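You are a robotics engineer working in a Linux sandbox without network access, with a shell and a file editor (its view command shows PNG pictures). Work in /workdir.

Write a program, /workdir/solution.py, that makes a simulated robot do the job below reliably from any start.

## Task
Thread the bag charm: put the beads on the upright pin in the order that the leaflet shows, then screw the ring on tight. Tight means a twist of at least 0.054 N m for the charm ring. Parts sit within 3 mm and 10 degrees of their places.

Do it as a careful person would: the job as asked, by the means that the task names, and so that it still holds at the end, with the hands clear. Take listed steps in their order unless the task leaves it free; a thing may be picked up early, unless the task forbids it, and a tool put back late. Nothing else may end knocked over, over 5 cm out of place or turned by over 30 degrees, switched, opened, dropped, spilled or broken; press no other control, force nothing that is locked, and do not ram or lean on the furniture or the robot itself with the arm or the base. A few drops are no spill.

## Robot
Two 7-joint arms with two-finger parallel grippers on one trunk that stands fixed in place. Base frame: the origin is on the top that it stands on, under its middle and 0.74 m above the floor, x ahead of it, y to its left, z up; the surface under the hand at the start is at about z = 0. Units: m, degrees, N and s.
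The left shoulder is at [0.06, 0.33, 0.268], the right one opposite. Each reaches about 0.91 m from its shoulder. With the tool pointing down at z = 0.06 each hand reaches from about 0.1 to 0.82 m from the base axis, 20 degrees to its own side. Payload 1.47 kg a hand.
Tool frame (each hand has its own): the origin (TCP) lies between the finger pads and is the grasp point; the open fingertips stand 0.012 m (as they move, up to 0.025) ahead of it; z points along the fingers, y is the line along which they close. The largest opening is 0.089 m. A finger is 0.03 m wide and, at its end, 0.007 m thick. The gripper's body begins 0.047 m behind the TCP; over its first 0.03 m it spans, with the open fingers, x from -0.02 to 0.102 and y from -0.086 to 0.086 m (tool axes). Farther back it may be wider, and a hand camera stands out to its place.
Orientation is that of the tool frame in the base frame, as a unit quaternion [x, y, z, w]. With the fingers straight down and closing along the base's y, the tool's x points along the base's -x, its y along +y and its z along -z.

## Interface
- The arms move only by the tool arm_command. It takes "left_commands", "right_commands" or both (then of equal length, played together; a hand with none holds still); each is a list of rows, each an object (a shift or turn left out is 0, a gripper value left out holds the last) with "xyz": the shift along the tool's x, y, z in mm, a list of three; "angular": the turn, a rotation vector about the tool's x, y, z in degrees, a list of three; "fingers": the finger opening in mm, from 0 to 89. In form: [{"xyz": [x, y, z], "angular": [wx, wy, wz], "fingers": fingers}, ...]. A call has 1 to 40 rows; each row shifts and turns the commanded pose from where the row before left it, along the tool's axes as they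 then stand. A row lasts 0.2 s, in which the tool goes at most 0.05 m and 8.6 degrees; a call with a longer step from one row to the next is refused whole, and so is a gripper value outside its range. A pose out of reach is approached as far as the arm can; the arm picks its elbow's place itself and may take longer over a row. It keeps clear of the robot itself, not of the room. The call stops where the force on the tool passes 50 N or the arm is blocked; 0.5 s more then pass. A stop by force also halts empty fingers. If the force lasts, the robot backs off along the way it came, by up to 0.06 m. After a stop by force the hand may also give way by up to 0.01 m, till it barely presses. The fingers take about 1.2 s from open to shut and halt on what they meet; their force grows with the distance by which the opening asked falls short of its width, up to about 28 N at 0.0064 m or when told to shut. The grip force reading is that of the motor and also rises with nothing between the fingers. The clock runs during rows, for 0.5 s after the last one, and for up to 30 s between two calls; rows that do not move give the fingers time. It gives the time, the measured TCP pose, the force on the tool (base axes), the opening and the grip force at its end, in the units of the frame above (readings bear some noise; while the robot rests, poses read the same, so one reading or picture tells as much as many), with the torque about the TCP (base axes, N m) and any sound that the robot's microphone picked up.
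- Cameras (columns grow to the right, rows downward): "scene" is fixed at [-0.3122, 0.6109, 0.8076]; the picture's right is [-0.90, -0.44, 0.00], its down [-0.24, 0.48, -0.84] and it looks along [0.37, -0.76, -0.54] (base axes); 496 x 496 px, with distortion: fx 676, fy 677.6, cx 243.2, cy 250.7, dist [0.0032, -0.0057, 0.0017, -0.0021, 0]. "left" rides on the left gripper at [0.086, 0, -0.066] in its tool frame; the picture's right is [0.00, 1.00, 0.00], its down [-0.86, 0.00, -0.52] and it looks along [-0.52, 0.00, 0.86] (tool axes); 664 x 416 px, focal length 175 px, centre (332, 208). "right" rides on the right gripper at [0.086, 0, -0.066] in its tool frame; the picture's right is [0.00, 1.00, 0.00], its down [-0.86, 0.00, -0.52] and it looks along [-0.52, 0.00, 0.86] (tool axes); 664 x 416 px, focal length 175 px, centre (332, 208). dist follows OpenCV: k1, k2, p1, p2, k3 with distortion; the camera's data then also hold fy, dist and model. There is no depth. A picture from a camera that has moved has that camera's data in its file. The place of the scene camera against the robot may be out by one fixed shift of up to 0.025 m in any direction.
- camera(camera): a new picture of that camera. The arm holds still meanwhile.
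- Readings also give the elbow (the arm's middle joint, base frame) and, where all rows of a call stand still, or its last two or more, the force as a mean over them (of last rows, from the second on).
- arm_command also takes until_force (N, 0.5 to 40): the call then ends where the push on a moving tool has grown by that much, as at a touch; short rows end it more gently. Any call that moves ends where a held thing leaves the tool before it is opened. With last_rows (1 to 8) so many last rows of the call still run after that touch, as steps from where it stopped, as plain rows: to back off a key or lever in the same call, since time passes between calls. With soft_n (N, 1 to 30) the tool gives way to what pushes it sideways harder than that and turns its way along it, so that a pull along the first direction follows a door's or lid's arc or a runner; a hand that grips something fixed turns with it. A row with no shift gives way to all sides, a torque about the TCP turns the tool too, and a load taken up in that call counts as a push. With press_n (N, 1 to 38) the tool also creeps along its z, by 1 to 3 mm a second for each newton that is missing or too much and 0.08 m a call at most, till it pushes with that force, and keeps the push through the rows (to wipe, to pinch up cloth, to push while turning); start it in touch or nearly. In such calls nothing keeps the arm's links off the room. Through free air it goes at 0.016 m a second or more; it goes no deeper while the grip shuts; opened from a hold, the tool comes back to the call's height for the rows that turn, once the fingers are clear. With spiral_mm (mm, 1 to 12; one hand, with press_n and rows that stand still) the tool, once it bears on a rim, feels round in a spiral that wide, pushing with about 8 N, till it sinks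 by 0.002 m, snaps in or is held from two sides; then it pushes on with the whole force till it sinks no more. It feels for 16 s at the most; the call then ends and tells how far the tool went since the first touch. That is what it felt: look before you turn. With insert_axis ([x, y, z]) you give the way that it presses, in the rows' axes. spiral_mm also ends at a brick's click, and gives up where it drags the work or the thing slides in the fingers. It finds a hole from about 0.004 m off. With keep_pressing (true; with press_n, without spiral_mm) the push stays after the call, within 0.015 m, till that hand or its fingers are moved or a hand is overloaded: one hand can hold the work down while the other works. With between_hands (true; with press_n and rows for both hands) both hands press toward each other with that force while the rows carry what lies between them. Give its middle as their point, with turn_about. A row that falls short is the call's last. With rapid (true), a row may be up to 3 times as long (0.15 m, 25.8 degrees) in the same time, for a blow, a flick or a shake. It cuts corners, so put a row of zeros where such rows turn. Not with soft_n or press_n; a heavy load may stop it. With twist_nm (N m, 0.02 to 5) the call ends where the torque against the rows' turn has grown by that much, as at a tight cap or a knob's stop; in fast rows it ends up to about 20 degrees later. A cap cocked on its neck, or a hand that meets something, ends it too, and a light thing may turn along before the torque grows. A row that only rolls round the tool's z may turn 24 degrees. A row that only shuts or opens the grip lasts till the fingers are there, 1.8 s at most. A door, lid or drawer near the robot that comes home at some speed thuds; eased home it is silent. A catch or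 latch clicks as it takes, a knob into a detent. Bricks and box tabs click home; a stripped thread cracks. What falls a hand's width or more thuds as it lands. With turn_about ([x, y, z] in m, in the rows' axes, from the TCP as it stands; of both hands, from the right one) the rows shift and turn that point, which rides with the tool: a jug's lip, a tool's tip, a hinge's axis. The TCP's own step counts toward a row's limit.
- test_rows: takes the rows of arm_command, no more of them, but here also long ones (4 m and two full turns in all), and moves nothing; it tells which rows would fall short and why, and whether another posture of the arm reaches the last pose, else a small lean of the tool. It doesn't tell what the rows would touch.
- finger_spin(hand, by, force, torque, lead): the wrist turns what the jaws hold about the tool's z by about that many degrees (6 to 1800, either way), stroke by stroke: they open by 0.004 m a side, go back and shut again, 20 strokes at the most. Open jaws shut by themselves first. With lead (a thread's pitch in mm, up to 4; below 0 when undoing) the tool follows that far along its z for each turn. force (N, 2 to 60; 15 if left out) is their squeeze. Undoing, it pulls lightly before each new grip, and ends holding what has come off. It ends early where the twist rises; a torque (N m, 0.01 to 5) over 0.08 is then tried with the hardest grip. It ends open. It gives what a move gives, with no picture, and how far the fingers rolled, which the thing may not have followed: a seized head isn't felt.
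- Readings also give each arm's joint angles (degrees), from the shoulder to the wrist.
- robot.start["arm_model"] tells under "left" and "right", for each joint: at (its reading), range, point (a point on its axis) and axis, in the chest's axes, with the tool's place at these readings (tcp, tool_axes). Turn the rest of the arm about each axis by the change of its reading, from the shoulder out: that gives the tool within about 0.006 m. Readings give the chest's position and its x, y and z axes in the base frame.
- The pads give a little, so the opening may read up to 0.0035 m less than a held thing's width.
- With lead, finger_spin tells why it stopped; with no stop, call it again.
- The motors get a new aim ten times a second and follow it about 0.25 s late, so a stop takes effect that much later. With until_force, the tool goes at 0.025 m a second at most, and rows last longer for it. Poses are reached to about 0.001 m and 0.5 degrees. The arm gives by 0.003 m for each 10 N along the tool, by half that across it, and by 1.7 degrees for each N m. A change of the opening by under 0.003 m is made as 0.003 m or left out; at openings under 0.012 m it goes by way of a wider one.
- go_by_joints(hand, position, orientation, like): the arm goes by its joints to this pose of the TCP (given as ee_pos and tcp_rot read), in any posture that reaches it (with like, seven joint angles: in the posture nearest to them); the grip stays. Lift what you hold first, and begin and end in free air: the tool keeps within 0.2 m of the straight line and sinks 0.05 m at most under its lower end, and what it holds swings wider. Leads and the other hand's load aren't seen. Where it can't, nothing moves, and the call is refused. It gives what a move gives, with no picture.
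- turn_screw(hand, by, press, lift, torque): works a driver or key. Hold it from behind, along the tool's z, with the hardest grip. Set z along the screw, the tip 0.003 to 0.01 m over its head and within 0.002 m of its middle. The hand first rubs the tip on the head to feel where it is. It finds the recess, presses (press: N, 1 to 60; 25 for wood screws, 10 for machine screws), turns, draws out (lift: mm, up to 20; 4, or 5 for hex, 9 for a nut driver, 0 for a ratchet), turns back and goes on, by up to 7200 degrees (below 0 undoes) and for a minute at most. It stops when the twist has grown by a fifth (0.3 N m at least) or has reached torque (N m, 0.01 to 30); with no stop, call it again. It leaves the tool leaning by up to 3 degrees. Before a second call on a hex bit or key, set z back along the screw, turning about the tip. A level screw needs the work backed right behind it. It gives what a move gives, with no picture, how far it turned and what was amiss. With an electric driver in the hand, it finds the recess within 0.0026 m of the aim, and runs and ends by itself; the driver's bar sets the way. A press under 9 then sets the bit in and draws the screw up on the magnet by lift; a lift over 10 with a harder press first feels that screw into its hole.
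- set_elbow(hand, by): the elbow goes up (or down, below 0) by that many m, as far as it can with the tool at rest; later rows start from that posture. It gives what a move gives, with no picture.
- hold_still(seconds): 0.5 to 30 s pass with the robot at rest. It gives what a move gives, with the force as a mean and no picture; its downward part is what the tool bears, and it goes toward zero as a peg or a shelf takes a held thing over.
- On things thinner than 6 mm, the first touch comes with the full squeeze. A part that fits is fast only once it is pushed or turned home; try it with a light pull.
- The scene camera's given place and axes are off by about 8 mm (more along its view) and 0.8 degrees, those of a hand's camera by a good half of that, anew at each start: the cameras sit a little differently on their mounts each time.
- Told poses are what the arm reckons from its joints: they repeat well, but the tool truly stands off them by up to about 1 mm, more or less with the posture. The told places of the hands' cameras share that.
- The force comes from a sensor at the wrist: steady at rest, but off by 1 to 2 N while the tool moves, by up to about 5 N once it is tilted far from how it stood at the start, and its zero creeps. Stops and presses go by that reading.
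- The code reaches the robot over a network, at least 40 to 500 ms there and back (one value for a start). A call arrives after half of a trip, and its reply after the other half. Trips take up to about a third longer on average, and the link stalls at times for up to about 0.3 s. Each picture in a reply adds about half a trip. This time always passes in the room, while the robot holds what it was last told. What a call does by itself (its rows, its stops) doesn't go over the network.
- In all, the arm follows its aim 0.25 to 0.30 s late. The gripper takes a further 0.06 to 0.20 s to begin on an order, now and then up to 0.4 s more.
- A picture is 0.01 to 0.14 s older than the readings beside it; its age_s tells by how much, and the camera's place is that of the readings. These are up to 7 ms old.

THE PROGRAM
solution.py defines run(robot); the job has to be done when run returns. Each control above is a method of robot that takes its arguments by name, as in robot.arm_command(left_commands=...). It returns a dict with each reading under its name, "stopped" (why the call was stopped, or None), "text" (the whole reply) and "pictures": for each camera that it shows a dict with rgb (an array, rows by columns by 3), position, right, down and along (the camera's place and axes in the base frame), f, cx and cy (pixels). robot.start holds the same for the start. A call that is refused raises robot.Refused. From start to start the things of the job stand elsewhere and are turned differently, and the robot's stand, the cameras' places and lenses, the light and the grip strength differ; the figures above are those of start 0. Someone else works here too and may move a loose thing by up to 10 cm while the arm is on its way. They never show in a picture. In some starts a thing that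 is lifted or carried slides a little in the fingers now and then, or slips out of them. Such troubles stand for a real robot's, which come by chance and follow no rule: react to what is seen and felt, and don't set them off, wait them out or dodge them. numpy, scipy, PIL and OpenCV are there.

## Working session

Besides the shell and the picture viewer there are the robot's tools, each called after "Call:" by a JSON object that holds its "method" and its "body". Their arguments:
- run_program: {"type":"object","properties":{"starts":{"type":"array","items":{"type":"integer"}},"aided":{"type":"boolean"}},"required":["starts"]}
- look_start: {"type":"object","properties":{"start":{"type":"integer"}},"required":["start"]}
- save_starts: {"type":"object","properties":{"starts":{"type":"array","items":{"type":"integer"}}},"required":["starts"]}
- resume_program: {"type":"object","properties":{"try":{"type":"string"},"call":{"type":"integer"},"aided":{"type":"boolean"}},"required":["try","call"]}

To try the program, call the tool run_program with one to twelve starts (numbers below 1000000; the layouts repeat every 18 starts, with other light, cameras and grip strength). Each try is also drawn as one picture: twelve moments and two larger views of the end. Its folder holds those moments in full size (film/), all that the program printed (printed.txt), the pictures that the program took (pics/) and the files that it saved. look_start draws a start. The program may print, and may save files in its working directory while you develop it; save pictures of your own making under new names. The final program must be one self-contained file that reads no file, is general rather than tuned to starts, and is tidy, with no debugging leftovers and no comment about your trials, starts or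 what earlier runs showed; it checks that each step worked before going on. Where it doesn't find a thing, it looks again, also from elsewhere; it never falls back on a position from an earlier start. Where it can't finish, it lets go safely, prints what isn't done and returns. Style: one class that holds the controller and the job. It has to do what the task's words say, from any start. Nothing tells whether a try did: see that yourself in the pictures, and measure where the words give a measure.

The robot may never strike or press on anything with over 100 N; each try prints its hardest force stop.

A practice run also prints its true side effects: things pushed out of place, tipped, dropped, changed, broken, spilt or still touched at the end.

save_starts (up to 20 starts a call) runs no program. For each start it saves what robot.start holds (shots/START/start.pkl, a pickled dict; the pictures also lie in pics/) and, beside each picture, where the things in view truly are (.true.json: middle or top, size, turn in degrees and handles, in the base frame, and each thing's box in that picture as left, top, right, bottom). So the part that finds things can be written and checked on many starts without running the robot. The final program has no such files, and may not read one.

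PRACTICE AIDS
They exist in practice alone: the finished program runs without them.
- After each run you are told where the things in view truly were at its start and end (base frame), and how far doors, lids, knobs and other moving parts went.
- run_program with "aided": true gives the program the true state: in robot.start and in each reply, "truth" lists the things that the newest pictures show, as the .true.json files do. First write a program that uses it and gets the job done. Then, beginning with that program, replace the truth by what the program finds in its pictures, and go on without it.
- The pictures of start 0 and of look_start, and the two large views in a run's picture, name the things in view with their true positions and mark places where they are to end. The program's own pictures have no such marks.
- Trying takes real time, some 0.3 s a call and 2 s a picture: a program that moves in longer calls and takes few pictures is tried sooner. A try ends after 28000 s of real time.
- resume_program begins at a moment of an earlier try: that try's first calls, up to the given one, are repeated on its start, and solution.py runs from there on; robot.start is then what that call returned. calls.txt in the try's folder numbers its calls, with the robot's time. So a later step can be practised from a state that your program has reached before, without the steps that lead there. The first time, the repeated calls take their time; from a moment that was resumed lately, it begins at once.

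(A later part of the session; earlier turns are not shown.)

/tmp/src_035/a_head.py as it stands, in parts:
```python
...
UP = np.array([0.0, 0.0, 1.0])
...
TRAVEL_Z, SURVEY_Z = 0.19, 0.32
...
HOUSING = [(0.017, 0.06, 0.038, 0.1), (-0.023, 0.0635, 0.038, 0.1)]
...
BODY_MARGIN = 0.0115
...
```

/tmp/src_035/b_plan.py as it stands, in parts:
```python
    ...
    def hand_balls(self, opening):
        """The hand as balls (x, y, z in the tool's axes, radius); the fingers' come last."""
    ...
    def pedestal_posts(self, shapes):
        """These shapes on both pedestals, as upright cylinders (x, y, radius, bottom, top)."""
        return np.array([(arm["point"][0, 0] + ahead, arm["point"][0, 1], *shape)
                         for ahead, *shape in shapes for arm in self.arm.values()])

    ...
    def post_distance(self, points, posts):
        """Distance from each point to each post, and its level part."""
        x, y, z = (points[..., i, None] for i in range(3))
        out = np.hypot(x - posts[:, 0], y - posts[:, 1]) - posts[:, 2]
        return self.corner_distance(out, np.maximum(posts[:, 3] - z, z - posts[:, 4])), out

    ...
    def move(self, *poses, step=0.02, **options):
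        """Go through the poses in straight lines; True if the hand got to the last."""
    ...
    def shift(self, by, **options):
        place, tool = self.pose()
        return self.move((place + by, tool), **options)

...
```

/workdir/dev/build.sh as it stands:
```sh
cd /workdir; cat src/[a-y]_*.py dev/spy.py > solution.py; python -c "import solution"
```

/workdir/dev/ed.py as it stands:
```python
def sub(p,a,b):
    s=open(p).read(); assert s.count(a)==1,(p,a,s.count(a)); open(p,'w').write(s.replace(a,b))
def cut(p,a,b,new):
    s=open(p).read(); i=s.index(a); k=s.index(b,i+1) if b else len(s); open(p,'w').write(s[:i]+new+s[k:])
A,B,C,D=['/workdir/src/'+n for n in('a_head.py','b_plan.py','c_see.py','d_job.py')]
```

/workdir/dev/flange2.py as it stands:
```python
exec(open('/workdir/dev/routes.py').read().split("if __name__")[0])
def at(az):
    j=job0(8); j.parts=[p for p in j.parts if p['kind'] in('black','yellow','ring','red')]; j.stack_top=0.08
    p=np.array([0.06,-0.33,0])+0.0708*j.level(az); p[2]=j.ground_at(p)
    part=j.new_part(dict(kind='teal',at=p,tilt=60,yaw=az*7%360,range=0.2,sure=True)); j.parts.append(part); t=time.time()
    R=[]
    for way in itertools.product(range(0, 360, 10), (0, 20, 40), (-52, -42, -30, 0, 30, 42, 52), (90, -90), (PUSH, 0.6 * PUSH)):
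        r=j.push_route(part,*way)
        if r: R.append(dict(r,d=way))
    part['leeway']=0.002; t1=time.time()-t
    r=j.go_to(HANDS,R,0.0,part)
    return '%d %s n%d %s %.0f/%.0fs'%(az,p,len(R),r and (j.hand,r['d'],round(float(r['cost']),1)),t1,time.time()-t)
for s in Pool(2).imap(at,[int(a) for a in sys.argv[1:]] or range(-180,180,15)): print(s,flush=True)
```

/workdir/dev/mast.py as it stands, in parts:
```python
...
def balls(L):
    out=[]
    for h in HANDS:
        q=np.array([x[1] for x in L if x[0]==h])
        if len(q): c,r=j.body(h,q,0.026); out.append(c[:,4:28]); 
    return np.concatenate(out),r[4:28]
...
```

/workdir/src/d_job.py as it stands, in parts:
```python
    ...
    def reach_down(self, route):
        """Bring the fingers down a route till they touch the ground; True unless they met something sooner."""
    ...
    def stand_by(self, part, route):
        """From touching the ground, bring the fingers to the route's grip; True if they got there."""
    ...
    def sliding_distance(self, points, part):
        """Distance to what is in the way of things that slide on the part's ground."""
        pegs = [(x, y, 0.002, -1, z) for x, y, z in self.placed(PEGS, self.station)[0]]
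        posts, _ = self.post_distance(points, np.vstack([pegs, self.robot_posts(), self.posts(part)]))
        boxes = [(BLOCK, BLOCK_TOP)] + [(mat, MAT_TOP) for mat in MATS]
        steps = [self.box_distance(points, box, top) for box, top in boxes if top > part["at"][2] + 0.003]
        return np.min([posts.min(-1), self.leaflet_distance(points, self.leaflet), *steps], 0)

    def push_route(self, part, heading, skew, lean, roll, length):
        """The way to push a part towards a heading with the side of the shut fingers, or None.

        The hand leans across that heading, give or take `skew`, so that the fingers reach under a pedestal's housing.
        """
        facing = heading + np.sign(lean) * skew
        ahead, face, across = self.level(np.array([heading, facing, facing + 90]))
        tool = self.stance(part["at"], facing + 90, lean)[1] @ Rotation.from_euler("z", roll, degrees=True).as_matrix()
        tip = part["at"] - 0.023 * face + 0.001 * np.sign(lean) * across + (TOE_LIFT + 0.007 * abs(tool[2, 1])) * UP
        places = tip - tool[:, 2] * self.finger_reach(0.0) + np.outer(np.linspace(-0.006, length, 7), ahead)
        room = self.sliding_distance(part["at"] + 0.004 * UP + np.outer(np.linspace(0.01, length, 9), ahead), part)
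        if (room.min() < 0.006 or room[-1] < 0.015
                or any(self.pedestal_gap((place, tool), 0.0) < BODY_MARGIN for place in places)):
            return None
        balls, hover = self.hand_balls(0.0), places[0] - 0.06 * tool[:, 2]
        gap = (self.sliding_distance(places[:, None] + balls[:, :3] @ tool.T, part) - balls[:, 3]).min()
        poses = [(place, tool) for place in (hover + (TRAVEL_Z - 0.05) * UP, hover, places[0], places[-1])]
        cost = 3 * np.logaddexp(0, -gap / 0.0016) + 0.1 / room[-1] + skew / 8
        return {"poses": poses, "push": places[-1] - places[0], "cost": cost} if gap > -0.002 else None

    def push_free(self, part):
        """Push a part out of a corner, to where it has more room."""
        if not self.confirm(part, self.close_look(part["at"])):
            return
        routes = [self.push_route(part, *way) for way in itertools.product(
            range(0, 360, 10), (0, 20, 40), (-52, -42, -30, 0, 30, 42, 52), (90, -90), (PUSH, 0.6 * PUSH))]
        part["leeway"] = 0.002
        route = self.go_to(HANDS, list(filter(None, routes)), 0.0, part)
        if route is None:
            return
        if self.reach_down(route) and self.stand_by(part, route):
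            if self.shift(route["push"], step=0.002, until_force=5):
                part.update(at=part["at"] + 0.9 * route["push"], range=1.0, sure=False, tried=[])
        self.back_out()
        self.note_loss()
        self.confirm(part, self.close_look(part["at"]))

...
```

```bash
cd /workdir; export OMP_NUM_THREADS=1 OPENBLAS_NUM_THREADS=1; python - <<'E'
exec(open('dev/ed.py').read())
cut(D,'''        balls, hover = self.hand_balls(0.0), places[0] - 0.06 * tool[:, 2]''','''    def push_free(''','''        balls, hover = self.hand_balls(0.0), places[0] - 0.06 * tool[:, 2]
        centres, radii = places[:, None] + balls[:, :3] @ tool.T, balls[:, 3]
        body = self.post_distance(centres, self.pedestal_posts(HOUSING))[0].min(-1) - 1.6 * BODY_MARGIN * (radii > 0.01)
        gap = (np.minimum(self.sliding_distance(centres, part), body) - radii).min()
        poses = [(place, tool) for place in (hover + (TRAVEL_Z - 0.05) * UP, hover, places[0], places[-1])]
        cost = 3 * np.logaddexp(0, -gap / 0.0016) + 0.1 / room[-1] + skew / 8
        return {"poses": poses, "end": part["at"] + length * ahead, "cost": cost} if gap > -0.002 else None

''')
sub(D,'''        if self.reach_down(route) and self.stand_by(part, route):
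            if self.shift(route["push"], step=0.002, until_force=5):
                part.update(at=part["at"] + 0.9 * route["push"], range=1.0, sure=False, tried=[])
''','''        self.move(*route["poses"][1:], step=0.003, until_force=5)
        if not self.now["stopped"]:
            part.update(at=route["end"], range=1.0, sure=False, tried=[])
''')
sub(D,"(-52, -42, -30, 0, 30, 42, 52)","(-56, -50, -42, 0, 42, 50, 56)")
sub('dev/flange2.py',"(-52, -42, -30, 0, 30, 42, 52)","(-56, -50, -42, 0, 42, 50, 56)")
E
sh dev/build.sh; awk 'length>120' src/*.py; cd dev; python flange2.py -135 -120 -105 45 52 60 68 75 82 90 98 105 112 120 135
```

```text
-135 [ 0.01 -0.38  0.  ] n55 ('right', (140, 20, -56, 90, 0.06), 6.5) 2/2s
-120 [ 0.025 -0.391  0.   ] n123 ('right', (160, 0, -56, 90, 0.06), 3.4) 2/3s
-105 [ 0.042 -0.398  0.   ] n136 ('right', (170, 0, -50, 90, 0.06), 4.5) 2/2s
45 [ 0.11 -0.28  0.  ] n0 None 1/1s
52 [ 0.104 -0.274  0.   ] n11 ('right', (140, 40, 50, 90, 0.036), 12.4) 2/2s
60 [ 0.095 -0.269  0.   ] n38 ('right', (340, 20, -42, -90, 0.036), 9.2) 2/2s
68 [ 0.087 -0.264  0.   ] n75 ('right', (0, 20, -42, 90, 0.036), 7.1) 2/3s
75 [ 0.078 -0.262  0.   ] n100 ('right', (0, 20, -42, -90, 0.036), 6.9) 2/3s
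82 [ 0.07 -0.26  0.  ] n152 ('right', (160, 0, 50, -90, 0.06), 3.7) 2/3s
90 [ 0.06  -0.259  0.   ] n170 ('right', (0, 20, -42, 90, 0.06), 6.2) 2/3s
98 [ 0.05 -0.26  0.  ] n177 ('right', (0, 20, -42, 90, 0.06), 7.3) 2/3s
105 [ 0.042 -0.262  0.   ] n151 ('right', (200, 20, 50, 90, 0.06), 6.8) 2/4s
112 [ 0.033 -0.264  0.   ] n155 ('right', (190, 40, 50, 90, 0.036), 9.4) 2/6s
120 [ 0.025 -0.269  0.   ] n123 ('right', (200, 20, 50, -90, 0.036), 7.7) 2/5s
135 [ 0.01 -0.28  0.  ] n45 ('right', (220, 20, 56, -90, 0.06), 6.5) 2/4s
```

```bash
cd /workdir && ls && ls src dev && wc -l src/*.py && cat dev/build.sh && cat dev/e15.py && diff -r /tmp/src_035 src
```

```text
dev
pics
runs
shots
solution.py
src
start0
summ.py
dev:
base.py
blocked.py
build.sh
cropeval.py
crops.py
drops.py
e1.py
e10.py
e11.py
e12.py
e13.py
e14.py
e15.py
e2.py
e3.py
e4.py
e5.py
e6.py
e7.py
e8.py
e9.py
ed.py
evalparts.py
fake.py
fallen.py
fitbody.py
flange.py
flange2.py
goldwhite.py
gw2.py
gw3.py
held.py
heldeval.py
heldset.py
hooks_aided.py
inhand.py
jumps.py
leafall.py
leafdbg.py
lib.py
looks.py
mast.py
mont.py
moved.py
passed.py
picks.sh
pocket.py
pushes.py
refused.py
resume.py
routes.py
routes2.py
spy.py
strips.py
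t.sh
t1.py
table.py
tr.sh
viz.py
why.py
why2.py
zone.py

src:
a_head.py
b_plan.py
c_see.py
d_job.py
z_run.py
  116 src/a_head.py
  389 src/b_plan.py
  452 src/c_see.py
  647 src/d_job.py
    8 src/z_run.py
 1612 total
cd /workdir; cat src/[a-y]_*.py dev/spy.py > solution.py; python -c "import solution"

def run(robot):
    j=Job(Spy(robot)); j.log.append(dict(tag='START',start=dict(robot.start)))
    j.needed=j.survey()+['ring']; j.stack_top=0.09
    j.confirm=lambda *a:True; j.close_look=lambda p:None
    for az in (105,60,90,120,75,135,-120,-105,50,100,112):
        p=np.array([0.06,-0.33,0])+0.0708*j.level(az)
        part=j.new_part(dict(kind='teal',at=p,tilt=60,yaw=0,range=0.2,sure=True)); j.parts.append(part); part['real']=True
        print(az,end=' '); j.push_free(part); j.parts=[q for q in j.parts if q is not part]
diff -r /tmp/src_035/c_see.py src/c_see.py
290,291c290,292
<         if saturation < 0.13:
<             return dict(dict.fromkeys(("gold", "ring"), self.goldness(top, rim)), white=0.0)
---
>         glare = max(np.median(top, 0).min() - GLARE, 0)
>         if saturation < 0.13 or glare:
>             return dict(dict.fromkeys(("gold", "ring"), self.goldness(top, rim)), white=-glare / 400)
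diff -r /tmp/src_035/d_job.py src/d_job.py
73,74c73,74
<         """A thing on the bare table counts as real only once two viewpoints have shown it at the same place."""
<         return dict(seen, real=seen["at"][2] > MAT_TOP / 2, eyes=[], votes=dict.fromkeys(SIZE, 0.0),
---
>         """A thing off the mats counts as real only once two viewpoints have shown it at the same place."""
>         return dict(seen, real=abs(seen["at"][2] - MAT_TOP) < 0.003, eyes=[], votes=dict.fromkeys(SIZE, 0.0),
119,124c119
<         view = self.inspect(place)
<         self.unseen = [other for other in self.unseen if not self.plain_to_see(view, other)]
< 
<     def inspect(self, place):
<         """Look at a place from as near as is safe and note the parts; gives the view."""
<         view = self.look_at(place, 0.11) or self.look_at(place) or self.look_at(place, SURVEY_Z) or self.look()
---
>         view = self.close_look(place)
126c121
<         return view
---
>         self.unseen = [other for other in self.unseen if not self.plain_to_see(view, other)]
128,130c123,131
<     def count_miss(self, part, missed):
<         """Strike a part off once it has been looked for in vain three times in a row."""
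<         part["missed"] = missed * (part["missed"] + 1)
---
>     def close_look(self, place):
>         """A view of a place from as near as is safe."""
>         return self.look_at(place, 0.11) or self.look_at(place) or self.look_at(place, SURVEY_Z) or self.look()
> 
>     def confirm(self, part, view):
>         """Note a view's parts; True if it bears this one out. The third miss in a row strikes the part off."""
>         kind = part["kind"]
>         there = any(part is each for each in self.note_parts(view)) and part["kind"] == kind and part["real"]
>         part["missed"] = 0 if there else part["missed"] + 1
131a133
>         return there
143,144c145
<                 self.inspect(part["at"])
<                 self.count_miss(part, not part["real"])
---
>                 self.confirm(part, self.close_look(part["at"]))
312c313,314
<         if room.min() < 0.006 or any(self.pedestal_gap((place, tool), 0.0) < BODY_MARGIN for place in places):
---
>         if (room.min() < 0.006 or room[-1] < 0.015
>                 or any(self.pedestal_gap((place, tool), 0.0) < BODY_MARGIN for place in places)):
315c317,319
<         gap = (self.sliding_distance(places[:, None] + balls[:, :3] @ tool.T, part) - balls[:, 3]).min()
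---
>         centres, radii = places[:, None] + balls[:, :3] @ tool.T, balls[:, 3]
>         body = self.post_distance(centres, self.pedestal_posts(HOUSING))[0].min(-1) - 1.6 * BODY_MARGIN * (radii > 0.01)
>         gap = (np.minimum(self.sliding_distance(centres, part), body) - radii).min()
318c322
<         return {"poses": poses, "push": places[-1] - places[0], "cost": cost} if gap > -0.002 else None
---
>         return {"poses": poses, "end": part["at"] + length * ahead, "cost": cost} if gap > -0.002 else None
321a326,327
>         if not self.confirm(part, self.close_look(part["at"])):
>             return
323c329
<             range(0, 360, 10), (0, 20, 40), (-52, -42, -30, 0, 30, 42, 52), (90, -90), (PUSH, 0.6 * PUSH))]
---
>             range(0, 360, 10), (0, 20, 40), (-56, -50, -42, 0, 42, 50, 56), (90, -90), (PUSH, 0.6 * PUSH))]
328,331c334,337
<         if self.reach_down(route):
<             self.shift(TOE_LIFT * UP)
<             self.shift(route["push"], step=0.002, until_force=5)
<             part.update(at=part["at"] + 0.9 * route["push"], range=1.0, sure=False, tried=[])
---
>         self.move(*route["poses"][1:], step=0.003, until_force=5)
>         if not self.now["stopped"]:
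>             part.update(at=route["end"], range=1.0, sure=False, tried=[])
>         self.back_out()
333c339
<         self.inspect(part["at"])
---
>         self.confirm(part, self.close_look(part["at"]))
343d348
<             self.inspect(part["at"])
354c359
<         there = any(part is each for each in self.note_parts(self.look())) and part["kind"] == kind
---
>         there = self.confirm(part, self.look())
357d361
<         self.count_miss(part, not there)
373a378,379
>         if not self.held and len(part["tried"]) % 3 == 0:
>             self.push_free(part)
```

```bash
cd /workdir && export OMP_NUM_THREADS=1 OPENBLAS_NUM_THREADS=1 && sh dev/build.sh && cat dev/e15.py >> solution.py && python -c "import solution" && cat src/d_job.py
```

```text
    # ------------------------------------------------------------------ looking round

    def staleness(self, place, reach):
        """How often a hand has already looked from about this place."""
        return sum(np.exp(-np.linalg.norm(place - other) / reach) for other in self.lookouts)

    def look_at(self, point, height=TRAVEL_Z):
        """Carry a camera to where it sees the point, from a new side each time; the view, or None."""
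        around = point + min(0.05, height / 4) * self.level(np.arange(0, 360, 45))
        routes = []
        for side in np.arange(0, 360, 20) + self.random.uniform(0, 20):
            toe = point * [1, 1, 0] - 0.13 * self.level(side) + height * UP
            hidden = 1 - self.in_sight(toe + 0.135 * UP, around).mean()
            averted = 1 - self.level(side) @ self.level(self.station[2] + 90)
            stale = self.staleness(toe, 0.05)
            routes += [{"poses": [self.stance(np.r_[toe[:2], z], side + turn) for z in (max(height, TRAVEL_Z), height)],
                        "cost": 3 * hidden + 0.4 * averted + 3 * stale + abs(turn) / 120}
                       for turn in ((0, 80, -80) if height < TRAVEL_Z else (0,))]
        route = self.go_to(HANDS, routes, OPENING)
        if route is None:
            return None
        self.move(route["poses"][1], step=0.01, until_force=5)
        self.lookouts.append(self.where())
        view = self.look()
        self.rise()
        return view

    def locate(self):
        """Find the station and its leaflet; gives the views that show them."""
        fresh = [self.develop(self.robot.start["pictures"][camera], camera) for camera in HANDS + ("scene",)]
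        first = fresh[:2]
        for self.hand in HANDS:
            self.rise(SURVEY_Z)
            self.fingers(OPENING)
        for lookout in ((0.25, -0.3, 0), (0.4, 0.3, 0), (0.35, 0, 0), (0.2, -0.6, 0), (0.2, 0.6, 0), (0.55, 0, 0)):
            self.station, quality = max(map(self.find_station, fresh), key=lambda found: found[1])
            close = []
            for _ in range(3 if quality > 0.35 else 0):
                close += filter(None, [self.look_at(self.pin * [1, 1, 0] + BLOCK_TOP * UP, SURVEY_Z)])
                if close:
                    self.station, quality = self.fit_station(close, [self.station, self.station + [0, 0, 180]], 0.015)
                    leaflet, clearness = self.find_leaflet(first + close)
                    if quality > 0.5 and clearness > 0.35:
                        self.leaflet = leaflet
                        return first + close
            fresh = [self.look_at(np.array(lookout), SURVEY_Z) or self.look()]
        raise RuntimeError("the pin and its leaflet were not found")

    def survey(self):
        """Look over the station and note the parts; gives the beads in the leaflet's order."""
        views = self.locate()
        mats = self.placed(np.array(MATS)[:, :3] * [1, 1, 0], self.station)[0]
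        views += filter(None, [self.look_at(mat + MAT_TOP * UP) for mat in mats])
        self.station, _ = self.fit_station(views[len(HANDS):], self.station, 0.003)
        self.leaflet, _ = self.fit_leaflet(views, self.leaflet)
        for view in views[len(HANDS):]:
            self.note_parts(view)
        order = []
        for panel in BEAD_PANELS:
            spot = self.panel_patches(panel)[0].mean((0, 1))
            for height in (TRAVEL_Z, 0.11, SURVEY_Z) * 3:
                if self.read_panel(views, panel):
                    break
                views += filter(None, [self.look_at(spot, max(height, spot[2] + 0.03))])
            order.append(self.read_panel(views, panel))
        if None in order:
            raise RuntimeError("the leaflet could not be read")
        return order

    @staticmethod
    def new_part(seen):
        """A thing off the mats counts as real only once two viewpoints have shown it at the same place."""
        return dict(seen, real=abs(seen["at"][2] - MAT_TOP) < 0.003, eyes=[], votes=dict.fromkeys(SIZE, 0.0),
                    tried=[], failures=0, stuck=0, missed=0, credit=1, leeway=0.0)

    def note_parts(self, view):
        """Bring the list of loose parts up to date with a view; gives those that it shows.

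        A black bead is easily missed on a mat, so it takes several views to strike one off.
        """
        shown, rest = [], self.parts
        for seen in self.find_parts(view, view["position"] + 0.06 * self.level(self.heading())):
            apart = [np.linalg.norm(part["at"] - seen["at"]) + 0.006 * (part["kind"] != seen["kind"]) for part in rest]
            part = rest.pop(np.argmin(apart)) if min(apart, default=1) < 0.016 else self.new_part(seen)
            part["votes"][seen["kind"]] += (seen["lead"] + 0.003) / seen["range"] ** 4
            part["kind"] = max(SIZE, key=part["votes"].get)
            moved = np.linalg.norm(part["at"] - seen["at"]) > 0.025 * seen["range"]
            part["eyes"] = [view["position"]] + part["eyes"] * (not moved)
            part["real"] |= np.ptp(part["eyes"], axis=0)[:2].max() > 0.06
            if part["tilt"] and not (moved or seen["sure"]):
                seen.update({key: part[key] for key in ("tilt", "yaw", "sure")})
            better = seen["range"] < part["range"] + 0.02 or part["tilt"] and seen["range"] < FAIR_RANGE
            if part["kind"] == seen["kind"] and (moved or better):
                part.update(seen)
            part["credit"] = min(part["credit"] + 1, 6) if part["kind"] == "black" else 1
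            shown.append(part)
        for part in rest:
            part["credit"] -= self.plain_to_see(view, part["at"])
        self.parts = shown + [part for part in rest if part["credit"] > 0]
        return shown

    def plain_to_see(self, view, place):
        """True if the view is near enough to a place, and free enough, to show a part there for sure."""
        offset = view["position"] - place
        return np.linalg.norm(offset) < min(0.4, 1.2 * offset[2]) and self.shows(view, place, 0.018)

    def search(self):
        """Look at the place nearest to the last loss, or to the pin, that the search has not seen yet."""
        if not self.unseen:
            x, y, dx, dy = BENCH
            grid = np.mgrid[x - dx:x + dx:0.03, y - dy:y + dy:0.03, MAT_TOP:MAT_TOP:1j].reshape(3, -1).T
            places, origin = self.placed(grid, self.station)[0], self.pin if self.lost_at is None else self.lost_at
            places = places[(self.leaflet_distance(places, self.leaflet) > 0)
                            & (self.post_distance(places, self.robot_posts())[1].min(1) > 0)]
            self.unseen = sorted(places, key=lambda place: np.linalg.norm(place - origin))
        place = self.unseen[0]
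        self.unseen = [other for other in self.unseen if np.linalg.norm(other - place) > 0.05]
        view = self.close_look(place)
        self.note_parts(view)
        self.unseen = [other for other in self.unseen if not self.plain_to_see(view, other)]

    def close_look(self, place):
        """A view of a place from as near as is safe."""
        return self.look_at(place, 0.11) or self.look_at(place) or self.look_at(place, SURVEY_Z) or self.look()

    def confirm(self, part, view):
        """Note a view's parts; True if it bears this one out. The third miss in a row strikes the part off."""
        kind = part["kind"]
        there = any(part is each for each in self.note_parts(view)) and part["kind"] == kind and part["real"]
        part["missed"] = 0 if there else part["missed"] + 1
        self.parts = [other for other in self.parts if other["missed"] < 3]
        return there

    def choose(self, kind):
        """A loose part of this kind, from left to right along the mats. Searches while too few are known."""
        for looks in itertools.count():
            parts = [part for part in self.parts if part["kind"] == kind and part["real"]]
            promising = sum(part["failures"] % 4 < 3 for part in parts)
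            if promising >= self.needed.count(kind) or looks >= (4 if parts else 80):
                break
            doubtful = [part for part in self.parts if part["kind"] == kind and not part["real"]]
            if doubtful and looks % 2:
                part = max(doubtful, key=lambda part: part["likeness"] + 0.05 * (part["sure"] - part["missed"]))
                self.confirm(part, self.close_look(part["at"]))
            else:
                self.search()
        if not parts:
            raise RuntimeError(f"no {kind} part is to be seen")
        return min(parts, key=lambda part: part["failures"] // 3 + (part["at"][2] < MAT_TOP / 2)
                   + part["at"] @ self.level(self.station[2]))

    def forget_doubtful(self):
        self.parts, self.unseen = [part for part in self.parts if part["real"]], []

    # ------------------------------------------------------------------ picking

    def pedestal_gap(self, pose, opening):
        """Distance from the fingers' edges to the nearer pedestal."""
        edges = np.meshgrid([-0.015, 0.015], np.outer([1, -1], opening / 2 + np.array([0, 0.007])),
                            self.finger_reach(opening) - np.arange(0, 0.04, 0.002))
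        points = pose[0] + np.reshape(edges, (3, -1)).T @ pose[1].T
        return self.post_distance(points, self.pedestal_posts(HOUSING))[0].min()

    def stud_gap(self, pose, opening, ground):
        """How far fingers that shut in this pose stay from the mats' pegs and edges."""
        rim = np.clip(2 * self.level(np.arange(0, 360, 2)), -1, 1)
        edges = [rim * [dx, dy, 0] + [x, y, MAT_TOP] for x, y, dx, dy in MATS if ground < MAT_TOP / 2]
        x, y, z = ((self.placed(np.vstack([PEGS, *edges]), self.station)[0] - pose[0]) @ pose[1]).T
        gaps = [abs(x) - 0.015, z - TOE[2], abs(y) - min(opening, 0.05) / 2 - 0.0075, 0.0065 - abs(y)]
        return np.max(gaps, 0).min() - 0.0025

    def movable(self, part):
        """True if the part may be set aside to make way for another."""
        return (part["real"] and part["kind"] in self.needed and part["failures"] < 5
                and all(part is not other for other in self.waiting))

    def ground_route(self, part, grip, least=OPENING):
        """The way down to a pose that has the fingers round a part on the ground, or None.

        The robot moves its fingers no nearer than 10 mm to a pedestal. Beside one, they come
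        in wide and shut past it.
        """
        (place, tool), others = grip, [other for other in self.parts if other is not part]
        widths = np.r_[np.arange(least, WIDEST - 0.003, 0.005), WIDEST]
        margin = BODY_MARGIN - part["leeway"] / 4
        opening = next((width for width in widths if self.pedestal_gap(grip, width) > margin), None)
        passing = opening and min(self.pedestal_gap(grip, width) for width in np.linspace(0.014, opening, 5))
        if not opening or passing < 0.0012:
            return None
        balls = np.vstack([self.hand_balls(width) for width in np.arange(opening, 0.012, -0.008)])
        centres, radii = place + balls[:, :3] @ tool.T, balls[:, 3]
        posts = np.vstack([self.pin_posts(), self.pedestal_posts(FLANGE)])
        fixed = [self.stud_gap(grip, opening, part["at"][2]), passing - 0.004,
                 (self.box_distance(centres, BLOCK, BLOCK_TOP) - radii).min() - 0.002,
                 (self.leaflet_distance(centres, self.leaflet) - radii).min(),
                 (self.post_distance(centres, posts)[0].min(1) - radii).min()]
        loose = [(self.post_distance(centres, self.part_posts(other))[0].min(1) - radii).min() for other in others]
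        costs = 3 * np.logaddexp(0, -np.array(loose + fixed) / 0.0016)
        blocking = [i for i, other in enumerate(others) if loose[i] < 0 and self.movable(other)]
        costs[blocking] = DETOUR + costs[blocking] / 10
        hover = place - 0.06 * tool[:, 2]
        return {"poses": [(hover + (TRAVEL_Z - 0.05) * UP, tool), (hover, tool), grip], "opening": opening,
                "in_the_way": [others[i] for i in blocking],
                "cost": costs.sum() + max(20 * (opening - OPENING), 200 * (OPENING - opening))}

    def setting_costs(self, kind, middle, axis):
        """For each of the leans, how badly a part with this middle and axis in the hand is set down upright."""
        up = np.column_stack([np.sin(np.radians(LEANS)), 0 * LEANS, -np.cos(np.radians(LEANS))])
        tilt = np.degrees(np.arccos(np.clip(up @ axis if kind == "ring" else abs(up @ axis), -1, 1)))
        fall = np.maximum(up @ (middle - TOE), up @ (middle - TOE * [-1, 1, 1])) - self.middle_height(kind)
        return (tilt / 15) ** 2 + (np.maximum(fall, 0) / 0.003) ** 2

    def pick_route(self, part, heading, lean, aside):
        """The best way to take a part at this heading and lean, more or less far ahead of the toe; or None.

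        With the hand `aside` of the part, one finger sweeps it to the other.
        """
        kind, tilt, routes = part["kind"], part["tilt"], []
        period = 180 if kind == "ring" else 90 if kind in SQUARE or kind == "gold" and tilt else 1
        askew = abs(self.wrap(heading - part["yaw"], period))
        axis = np.sin(np.radians(tilt)) * self.level(part["yaw"]) + np.cos(np.radians(tilt)) * UP
        side, slope = np.copysign(1, lean), np.tan(np.radians(max(abs(lean), 1)))
        aheads = np.linspace(0.0045 * (1 - slope) / (1 + slope), min(0.0055 / slope, 0.024), 6 * (askew <= 30))
        foot = part["at"] + aside * self.level(heading + 90)
        for ahead, least in itertools.product(aheads, [OPENING + 2 * abs(aside)] + [NARROW] * (aside == 0)):
            toe = foot - side * ahead * self.level(heading) + (TOE_LIFT - ahead * slope / 6) * UP
            place, tool = self.stance(toe, heading, lean, TOE * [side, 1, 1])
            route = self.ground_route(part, (place, tool), least)
            if route:
                route.update(heading=heading, lean=lean, aside=aside, ready=lean == LEAN and not (tilt or aside),
                             axis=axis @ tool, middle=(foot + self.middle_height(kind, tilt) * UP - place) @ tool)
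                route["cost"] += (ahead * slope / 0.003) ** 2 + (askew / 14) ** 2 + abs(aside) / 0.005
                route["cost"] += self.staleness(route["poses"][1][0] + tool @ TOE, 0.015)
                route["cost"] += 3 * sum(abs(self.wrap(heading - each)) < 12 for each in part["tried"])
                if not route["ready"]:
                    setting = self.setting_costs(kind, route["middle"], route["axis"]).min()
                    route["cost"] += DETOUR + min(3 * np.sqrt(setting), 8)
                routes.append(route)
        return min(routes, key=lambda route: route["cost"], default=None)

    def go_over(self, part):
        """Bring a hand over the part; gives the route down to it.

        Only a hard case is tried at every lean, and at last from aside and with leeway to brush things.
        """
        utmost = min(17 + 7 * part["stuck"], 45)
        for leans, step, asides, leeway, limit in (([LEAN], 5, [0], 0, DETOUR), (LEANS, 10, [0], 0, 17),
< truncated lines 249-345 >
...at"] + MAP_LIFT * UP, part["at"][2] + 0.025) or self.look())
        planned = self.go_over(part)
        if planned is None:
            part.update(failures=part["failures"] + 1, stuck=part["stuck"] + 1)
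            self.push_free(part)
            return False
        if planned["in_the_way"]:
            self.waiting.append(part)
            if self.pick(planned["in_the_way"][0]):
                self.put_down()
            return False
        kind, expected = part["kind"], part["at"]
        self.fingers(planned["opening"])
        self.move(planned["poses"][1], until_force=6)
        there = self.confirm(part, self.look())
        route = self.pick_route(part, planned["heading"], planned["lean"], planned["aside"])
        part["failures"] += 1
        if not (there and np.linalg.norm(part["at"] - expected) < 0.01 and route and not route["in_the_way"]
                and route["cost"] < planned["cost"] + part["failures"] ** 2):
            self.lookouts.append(self.where())
            self.rise()
            return False
        part.update(tried=part["tried"] + [route["heading"]], sure=False)
        self.fingers(route["opening"])
        if self.reach_down(route) and self.stand_by(part, route):
            self.fingers(0)
            width = SIZE[kind][int(kind == "gold" and abs(route["axis"][1]) > 0.8)]
            if self.grips(width, exactly=route["ready"]):
                self.parts = [other for other in self.parts if other is not part]
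                self.held = dict(route, kind=kind, width=width)
            else:
                self.fingers(route["opening"])
        self.back_out()
        if not self.held and len(part["tried"]) % 3 == 0:
            self.push_free(part)
        return self.held is not None

    def free_spots(self):
        """The roomiest places on the mats, one on each half of either mat."""
        pegs = [(x, y, 0.0, 0.0, 0.0) for x, y, _ in self.placed(PEGS, self.station)[0]]
        posts = np.vstack([pegs, self.robot_posts() + [0, 0, 0.035, 0, 0]]
                          + [self.part_posts(part) + [0, 0, 0.004, 0, 0] for part in self.parts])
        for x, y, dx, dy in MATS:
            for half in (1, -1):
                grid = np.mgrid[x - dx + 0.015:x + dx - 0.015:13j, y:y + half * (dy - 0.015):12j, MAT_TOP:MAT_TOP:1j]
                spots = self.placed(grid.reshape(3, -1).T, self.station)[0]
                yield spots[self.post_distance(spots, posts)[1].min(1).argmax()]

    def put_down(self):
        """Set the held part down on a mat, as upright as can be, where there is room to take it again."""
        kind, middle, routes = self.held["kind"], self.held["middle"], []
        costs = self.setting_costs(kind, middle, self.held["axis"])
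        for spot in self.free_spots():
            part = self.new_part({"kind": kind, "tilt": 0, "yaw": 0, "at": spot, "range": 1.0, "sure": False})
            for i, heading in itertools.product(np.argsort(costs)[:3], range(0, 360, 20)):
                route = self.ground_route(part, self.stance(spot + 0.009 * UP, heading, LEANS[i], middle))
                if route and not route["in_the_way"]:
                    routes.append(dict(route, cost=route["cost"] + costs[i], part=dict(part, yaw=heading)))
        for last in (False, False, True):
            route = self.go_to([self.hand], routes, OPENING)
            if route is None:
                self.feel_down(self.where()[2], step=0.003)
                break
            if self.reach_down(route) or last:
                self.parts.append(route["part"])
                break
            self.back_out()
            for other in routes:
                other["cost"] += 5 * (other["part"]["at"] is route["part"]["at"])
        self.release()
        self.back_out()

    # ------------------------------------------------------------------ threading

    def thread_routes(self, kind):
        """Poses from which to sight the pin, and then over and down it, for each heading."""
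        routes = []
        for turn in range(0, 360, 10):
            heading = self.station[2] + turn
            ahead, left = self.level(heading), self.level(heading + 90)
            spots = [(0.05, 0.035, TRAVEL_Z), (0.05, 0.035, 0.11), (0.05, -0.035, 0.11),
                     (0, 0, PIN_TOP + 0.025), (0, 0, min(self.stack_top + 0.012, PIN_TOP))]
            poses = [self.stance(self.pin * [1, 1, 0] - back * ahead + side * left + z * UP, heading)
                     for back, side, z in spots]
            if kind == "ring":
                poses.append(self.stance(self.pin, heading - FIRST_TURN))
            askew = abs(self.wrap(turn, 90)) if kind in SQUARE else 0
            routes.append({"poses": poses, "heading": heading, "cost": min(askew, 15) / 4})
        return routes

    @property
    def foot(self):
        """The middle of the held part's lower face, in the tool's axes."""
        return self.held["middle"] - self.middle_height(self.held["kind"]) * self.held["axis"]

    def sight(self, route):
        """Look at the pin from two sides and place the held part afresh; gives the pin's tip."""
        aheads, likeness, lines = np.arange(-50, 61), 0.0, []
        for pose in route["poses"][1:3]:
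            self.move(pose)
            view = self.look()
            likeness += self.held_likeness(view, aheads)
            lines.append(self.pin_offset(view))
        forward = self.level(route["heading"]) @ self.pose()[1]
        slides = STRIP_STEP * aheads - (self.held["middle"] - TOE) @ forward
        self.held["middle"] += slides[np.argmax(likeness * np.exp(-(slides / 0.012) ** 2))] * forward
        across, offsets, _ = zip(*lines)
        return self.pin + np.linalg.lstsq(across, offsets, rcond=None)[0]

    def caught(self):
        """Tug the held part forth and back; True if the pin holds it both ways."""
        start, ends = self.pose(), []
        for way in (1, -1):
            self.move((start[0] + way * 0.013 * self.level(self.heading()), start[1]), step=0.0007, until_force=2.5)
            if not self.now["stopped"]:
                return False
            ends.append(self.pose()[0])
        return self.move((np.mean(ends, 0), start[1]), step=0.001)

    def thread(self):
        """Put the held part over the pin's tip; True once it is on."""
        route = self.go_to([self.hand], self.thread_routes(self.held["kind"]), OPENING)
        if route is None:
            return False
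        tip, heading = self.sight(route), route["heading"]
        self.rise(PIN_TOP + 0.02)
        self.move(self.stance(tip + 0.015 * UP, heading, held=self.foot))
        for aim in np.vstack([tip, tip + 0.0017 * self.level(heading + np.array([0, 180, 60, 240, 120, 300]))]):
            self.settle(*self.stance(aim + 0.005 * UP, heading, held=self.foot), UP)
            self.feel_down(0.014)
            if self.where(self.foot)[2] < PIN_TOP - (0.002 if self.held["kind"] == "ring" else 0.005):
                if self.caught():
                    self.station[:2] += 0.4 * (aim - self.pin)[:2]
                    return True
                break
            self.shift(0.005 * UP)
        self.rise()
        return False

    def lower_bead(self):
        """Carry the bead down the pin, onto the stack."""
        self.feel_down(max(0.0, self.where(self.foot)[2] - self.stack_top - 0.005), step=0.004)
        self.feel_down(0.01)

    def meet_on_pin(self, kind):
        """Shut the fingers round the pin where a part of this kind comes to rest; True if it is there."""
        if np.linalg.norm((self.where() - self.pin)[:2]) > 0.02:
            return False
        seat = PIN_TOP - 0.002 if kind == "ring" else self.stack_top + 0.002
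        self.move(*[self.stance(np.r_[self.pin[:2], z], self.heading()) for z in (self.where()[2], seat)],
                  step=0.004, until_force=4)
        return self.fingers(0.008) > 0.011

    # ------------------------------------------------------------------ the ring

    def loop_stance(self, heading, lean, over=0.0):
        """The pose that grips the loop of the ring on the pin."""
        held = LOOP_GRIP - [0.009 * (lean == LEAN), 0, 0]
        return self.stance(self.pin * [1, 1, 0] + (LOOP_Z + over) * UP, heading, lean, held)

    def screw_routes(self, headings, sweep):
        """Strokes about the pin from these headings, with the hand as upright as there is room for."""
        turns = [(0, 0.05), (sweep, 0.05)] + [(turn, 0.0) for turn in np.linspace(sweep, 0, 4)]
        return [{"heading": heading, "lean": lean, "sweep": sweep, "cost": abs(lean) / 25,
                 "poses": [self.loop_stance(heading - turn, lean, over) for turn, over in turns]}
                for lean in (0, -10, -18, -26, LEAN) for heading in headings]

    def twist(self):
        """The torque on the hand about the pin."""
        return (self.reading("torque") + np.cross(self.pose()[0] - self.pin, self.reading("contact_force")))[2]

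    def turn_to(self, heading, lean, step, **options):
        """Turn the hand about the pin, by `step` degrees a row."""
        turn = self.wrap(heading - self.heading())
        headings = heading - np.linspace(turn, 0, 2 + int(abs(turn) / step))[1:]
        return self.move(*[self.loop_stance(each, lean) for each in headings], **options)

    def turn_by(self, turn, **options):
        """Turn the hand, as it stands, clockwise about the pin."""
        place, tool = self.pose()
        spins = Rotation.from_rotvec(np.outer(np.linspace(0, -turn, 3 + int(turn / 2))[1:], UP), degrees=True)
        poses = [(self.pin + spin @ (place - self.pin), spin @ tool) for spin in spins.as_matrix()]
        return self.move(*poses, **options)

    def start_ring(self):
        """Start the ring on its thread and pinch its loop round to the hand's heading; True if it stands."""
        self.held = None
        self.turn_by(FIRST_TURN, until_force=8)
        self.release()
        self.shift(0.012 * UP, step=0.003)
        width = self.fingers(0)
        self.fingers(OPENING)
        return 0.002 < width < 0.008

    def stroke(self, route, enough):
        """Grip the loop, turn it to the route's end or till it resists with `enough`, and let go.

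        Gives the heading of the loop's plane, and the twist that it bore at rest.
        """
        free = self.twist()
        if self.fingers(0) < LOOP_WIRE / 2:
            raise RuntimeError("the ring does not stand on the pin")
        self.turn_to(route["heading"] - route["sweep"], route["lean"], route["sweep"] / 36, twist_nm=enough + 0.025)
        for _ in range(4 if self.now["stopped"] else 0):
            if self.twist() - free < enough + 0.015:
                self.turn_by(0.8)
        edgewise = np.clip((self.reading("grip_width") - LOOP_WIRE) / (LOOP_WIDTH - LOOP_WIRE), 0, 1)
        yaw, twist = self.heading() - np.degrees(np.arcsin(edgewise)), self.twist()
        self.fingers(LOOP_OPENING)
        return yaw, twist - self.twist()

    def screw(self, yaw):
        """Screw the ring down by quarter turns, gripping its loop by the faces and the edges in turn.

        Only the faces bear the last, hard part. `yaw` is the heading of the loop's plane.
        """
        route, snug = None, False
        for _ in range(60):
            turn = route and (route["heading"] - yaw + 8) % 90 - 8
            if route is None or turn > route["sweep"] - 5:
                self.rise(PIN_TOP + 0.06)
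                routes = self.screw_routes((yaw, yaw + 180), 30) if snug else self.screw_routes(range(0, 360, 15), 90)
                route = self.go_to(HANDS, routes, LOOP_OPENING)
                if route is None:
                    raise RuntimeError("there is no room to turn the ring")
                turn = (route["heading"] - yaw + 8) % 90 - 8
                self.move(self.loop_stance(route["heading"] - turn, route["lean"], 0.05))
                self.move(self.loop_stance(route["heading"] - turn, route["lean"]), step=0.005, until_force=5)
            self.turn_to(route["heading"] - turn, route["lean"], 5.5)
            yaw, twist = self.stroke(route, TIGHT if snug else SNUG)
            if twist > TIGHT:
                return twist
            if snug != (twist > SNUG):
                route, snug = None, not snug
        raise RuntimeError("the ring does not get tight")

    # ------------------------------------------------------------------ the job

    def deliver(self, kind):
        """Try once to bring a part of this kind onto the pin; True if the fingers are shut on it there."""
        self.waiting = []
        try:
            if not self.pick(self.choose(kind)):
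                return False
            if not (self.held["ready"] and (self.thread() or self.thread())):
                self.put_down()
                return False
            if kind == "ring":
                return True
            self.lower_bead()
        except InterruptedError:
            pass
        self.release()
        if self.meet_on_pin(kind):
            return True
        self.note_loss()
        return False

    def note_loss(self):
        """Take the empty hand away, and have the next search start from where it was."""
        self.lost_at = self.where()
        self.forget_doubtful()
        self.release()
        self.back_out()

    def put_on(self, kind):
        """Put a part of this kind on the pin, and leave the open hand just over it."""
        self.forget_doubtful()
        for _ in range(40):
            if not self.deliver(kind):
                continue
            if kind != "ring":
                self.release()
                self.shift(0.01 * UP, step=0.004)
                self.stack_top += SIZE[kind][1]
                return
            if self.start_ring():
                return
            self.note_loss()
        raise RuntimeError(f"the {kind} part could not be put on the pin")

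    def work(self):
        self.needed = self.survey() + ["ring"]
        self.threaders = [hand for hand in HANDS if self.plans(hand, self.thread_routes("white"), OPENING)]
        while self.needed:
            self.put_on(self.needed[0])
            self.needed.pop(0)
            self.rise()
        twist = self.screw(self.heading())
        self.rise(PIN_TOP + 0.11)
        print(f"Done: the beads are on the pin, and the ring bore a twist of {twist:.2f} N m.")

    def give_up(self, reason):
        """Say what is left to do, let go of what is held, and take the hand clear."""
        undone = "the whole job" if self.stack_top == COLLAR_TOP else ", ".join(self.needed + ["tightening the ring"])
        print(f"Not done: {undone}. Reason: {reason}.")
        with contextlib.suppress(InterruptedError, self.robot.Refused):
            if self.held:
                self.rise()
                self.put_down()
        with contextlib.suppress(self.robot.Refused):
            self.release()
            self.rise(PIN_TOP + 0.11)
```

Call:
{"method": "run_program", "body": {"starts": [44,9], "aided": true}}

```text
start 44: the program ran to its end; ended at 526 s after 164 calls; force stops 0; side effects: none; picture: runs/038_start44/film.png
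truly, at the start (base frame, m): gold flat bead middle [0.217, -0.146, 0.01], turned -84.0 degrees; teal round bead middle [0.109, -0.402, 0.013], turned -103.0 degrees; white round bead middle [0.122, -0.137, 0.013], turned -111.0 degrees; pink square bead middle [0.217, -0.453, 0.013], turned -98.0 degrees; purple round bead middle [0.113, -0.185, 0.013], turned -105.0 degrees; white round bead middle [0.153, -0.408, 0.013], turned -81.0 degrees; red round bead middle [0.186, -0.159, 0.013], turned -92.0 degrees; gold flat bead middle [0.117, -0.438, 0.01], turned -86.0 degrees; charm ring middle [0.202, -0.404, 0.022], turned -93.0 degrees; pink gift box right front ear middle [0.047, -0.776, 0.002], turned to -0.0 degrees (shut 90.0, open 0.0); powder compact middle [0.086, -0.62, 0.009], turned -90.0 degrees; pink gift box wall top middle [0.156, -0.743, 0.002], turned to -0.0 degrees (shut 90.0, open 0.0); pink gift box inner wall middle [0.156, -0.713, 0.002], turned to -0.0 degrees (shut 90.0, open 0.0); pink gift box front wall middle [0.156, -0.774, 0.002], turned to -0.0 degrees (shut 90.0, open 0.0); bag charm leaflet middle [0.445, -0.269, 0.133], turned -93.0 degrees; pink gift box right side middle [0.047, -0.868, 0.002], turned to -0.0 degrees (shut 90.0, open 0.0)
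truly, at the end (base frame, m): gold flat bead middle [0.217, -0.146, 0.01], turned -84.0 degrees; teal round bead middle [0.109, -0.402, 0.013], turned -103.0 degrees; white round bead middle [0.122, -0.137, 0.013], turned -111.0 degrees; pink square bead middle [0.217, -0.453, 0.013], turned -98.0 degrees; purple round bead middle [0.128, -0.183, 0.013], turned -107.0 degrees; white round bead middle [0.153, -0.408, 0.013], turned -81.0 degrees; red round bead middle [0.186, -0.159, 0.013], turned -92.0 degrees; gold flat bead middle [0.117, -0.438, 0.01], turned -86.0 degrees; charm ring middle [0.202, -0.404, 0.022], turned -93.0 degrees; black round bead middle [0.156, -0.19, 0.013], turned -90.0 degrees; charm pin middle [0.176, -0.29, 0.073], turned -90.0 degrees; yellow square bead middle [0.156, -0.44, 0.013], turned -90.0 degrees; bag charm leaflet middle [0.445, -0.269, 0.133], turned -93.0 degrees; pink polish bottle middle [0.002, 0.19, 0.035], turned -90.0 degrees
truly, parts that move: pink gift box right front ear turns from 90 (shut) to 0 (open) degrees: -0 at the start, -0 to -0 on the way, -0 at the end; pink gift box wall top turns from 90 (shut) to 0 (open) degrees: -0 at the start, -0 to -0 on the way, -0 at the end; pink gift box inner wall turns from 90 (shut) to 0 (open) degrees: -0 at the start, -0 to -0 on the way, -0 at the end; pink gift box front wall turns from 90 (shut) to 0 (open) degrees: -0 at the start, -0 to -0 on the way, -0 at the end; pink gift box right side turns from 90 (shut) to 0 (open) degrees: -0 at the start, -0 to -0 on the way, -0 at the end; pink gift box left front ear turns from 90 (shut) to 0 (open) degrees: -0 at the start, -0 to -0 on the way, -0 at the end
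3 looks True 11 parts
105 [push [ 0.0417 -0.2616] [ 0.0057 -0.2616] ] 60 [push [ 0.0954 -0.2687] [ 0.0954 -0.2687] ] 90 [push [ 0.06   -0.2592] [ 0.12   -0.2592] ] 120 [push [ 0.0246 -0.2687] [ 0.0246 -0.2687] ] 75 [push [ 0.0783 -0.2616] [ 0.1143 -0.2616] ] 135 [push [ 0.0099 -0.2799] [ 0.0099 -0.2799] ] -120 [push [ 0.0246 -0.3913] [ 0.0246 -0.3913] ] -105 [push [ 0.0417 -0.3984] [-0.0174 -0.388 ] ] 50 [push [ 0.1055 -0.2758] [ 0.0779 -0.2526] ] 100 [push [ 0.0477 -0.2603] [ 0.1077 -0.2603] ] 112 [push [ 0.0335 -0.2644] [-0.002  -0.2706] ]

start 9: the program ran to its end; ended at 466 s after 152 calls; force stops 0; side effects: none; picture: runs/038_start9/film.png
truly, at the start (base frame, m): gold flat bead middle [0.215, -0.152, 0.01], turned -81.0 degrees; teal round bead middle [0.116, -0.406, 0.013], turned -84.0 degrees; white round bead middle [0.129, -0.157, 0.013], turned -87.0 degrees; pink square bead middle [0.214, -0.445, 0.013], turned -98.0 degrees; purple round bead middle [0.108, -0.2, 0.013], turned -89.0 degrees; white round bead middle [0.15, -0.397, 0.013], turned -88.0 degrees; red round bead middle [0.216, -0.199, 0.013], turned -87.0 degrees; gold flat bead middle [0.094, -0.437, 0.01], turned -89.0 degrees; charm ring middle [0.198, -0.387, 0.022], turned -82.0 degrees; bag charm leaflet middle [0.35, -0.26, 0.133], turned -87.0 degrees; pink gift box right front ear middle [0.047, -0.776, 0.002], turned to -0.0 degrees (shut 90.0, open 0.0); powder compact middle [0.086, -0.62, 0.009], turned -90.0 degrees; pink gift box wall top middle [0.156, -0.743, 0.002], turned to -0.0 degrees (shut 90.0, open 0.0); pink gift box inner wall middle [0.156, -0.713, 0.002], turned to -0.0 degrees (shut 90.0, open 0.0); pink gift box front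 wall middle [0.156, -0.774, 0.002], turned to -0.0 degrees (shut 90.0, open 0.0); pink gift box right side middle [0.047, -0.868, 0.002], turned to -0.0 degrees (shut 90.0, open 0.0)
truly, at the end (base frame, m): gold flat bead middle [0.215, -0.152, 0.01], turned -81.0 degrees; teal round bead middle [0.116, -0.406, 0.013], turned -84.0 degrees; white round bead middle [0.129, -0.157, 0.013], turned -87.0 degrees; pink square bead middle [0.214, -0.445, 0.013], turned -98.0 degrees; purple round bead middle [0.108, -0.2, 0.013], turned -89.0 degrees; white round bead middle [0.15, -0.397, 0.013], turned -88.0 degrees; red round bead middle [0.216, -0.199, 0.013], turned -87.0 degrees; gold flat bead middle [0.094, -0.437, 0.01], turned -89.0 degrees; charm ring middle [0.198, -0.387, 0.022], turned -82.0 degrees; black round bead middle [0.156, -0.19, 0.013], turned -90.0 degrees; charm pin middle [0.176, -0.29, 0.073], turned -90.0 degrees; nail buffer block middle [0.002, 0.12, 0.045], turned -90.0 degrees; yellow square bead middle [0.156, -0.44, 0.013], turned -90.0 degrees; bag charm leaflet middle [0.35, -0.26, 0.133], turned -87.0 degrees
truly, parts that move: pink gift box right front ear turns from 90 (shut) to 0 (open) degrees: -0 at the start, -0 to -0 on the way, -0 at the end; pink gift box wall top turns from 90 (shut) to 0 (open) degrees: -0 at the start, -0 to -0 on the way, -0 at the end; pink gift box inner wall turns from 90 (shut) to 0 (open) degrees: -0 at the start, -0 to -0 on the way, -0 at the end; pink gift box front wall turns from 90 (shut) to 0 (open) degrees: -0 at the start, -0 to -0 on the way, -0 at the end; pink gift box right side turns from 90 (shut) to 0 (open) degrees: -0 at the start, -0 to -0 on the way, -0 at the end; pink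 gift box left front ear turns from 90 (shut) to 0 (open) degrees: -0 at the start, -0 to -0 on the way, -0 at the end
3 looks True 11 parts
105 [push [ 0.0417 -0.2616] [ 0.1008 -0.2512] ] 60 [push [ 0.0954 -0.2687] [ 0.1292 -0.281 ] ] 90 [push [ 0.06   -0.2592] [ 0.12   -0.2592] ] 120 [push [ 0.0246 -0.2687] [ 0.0246 -0.2687] ] 75 [push [ 0.0783 -0.2616] [ 0.1143 -0.2616] ] 135 [push [ 0.0099 -0.2799] [ 0.0099 -0.2799] ] -120 [push [ 0.0246 -0.3913] [ 0.0246 -0.3913] ] -105 [push [ 0.0417 -0.3984] [-0.0174 -0.388 ] ] 50 [push [ 0.1055 -0.2758] [ 0.0779 -0.2526] ] 100 [push [ 0.0477 -0.2603] [ 0.1077 -0.2603] ] 112 [push [ 0.0335 -0.2644] [-0.0265 -0.2644] ]
```

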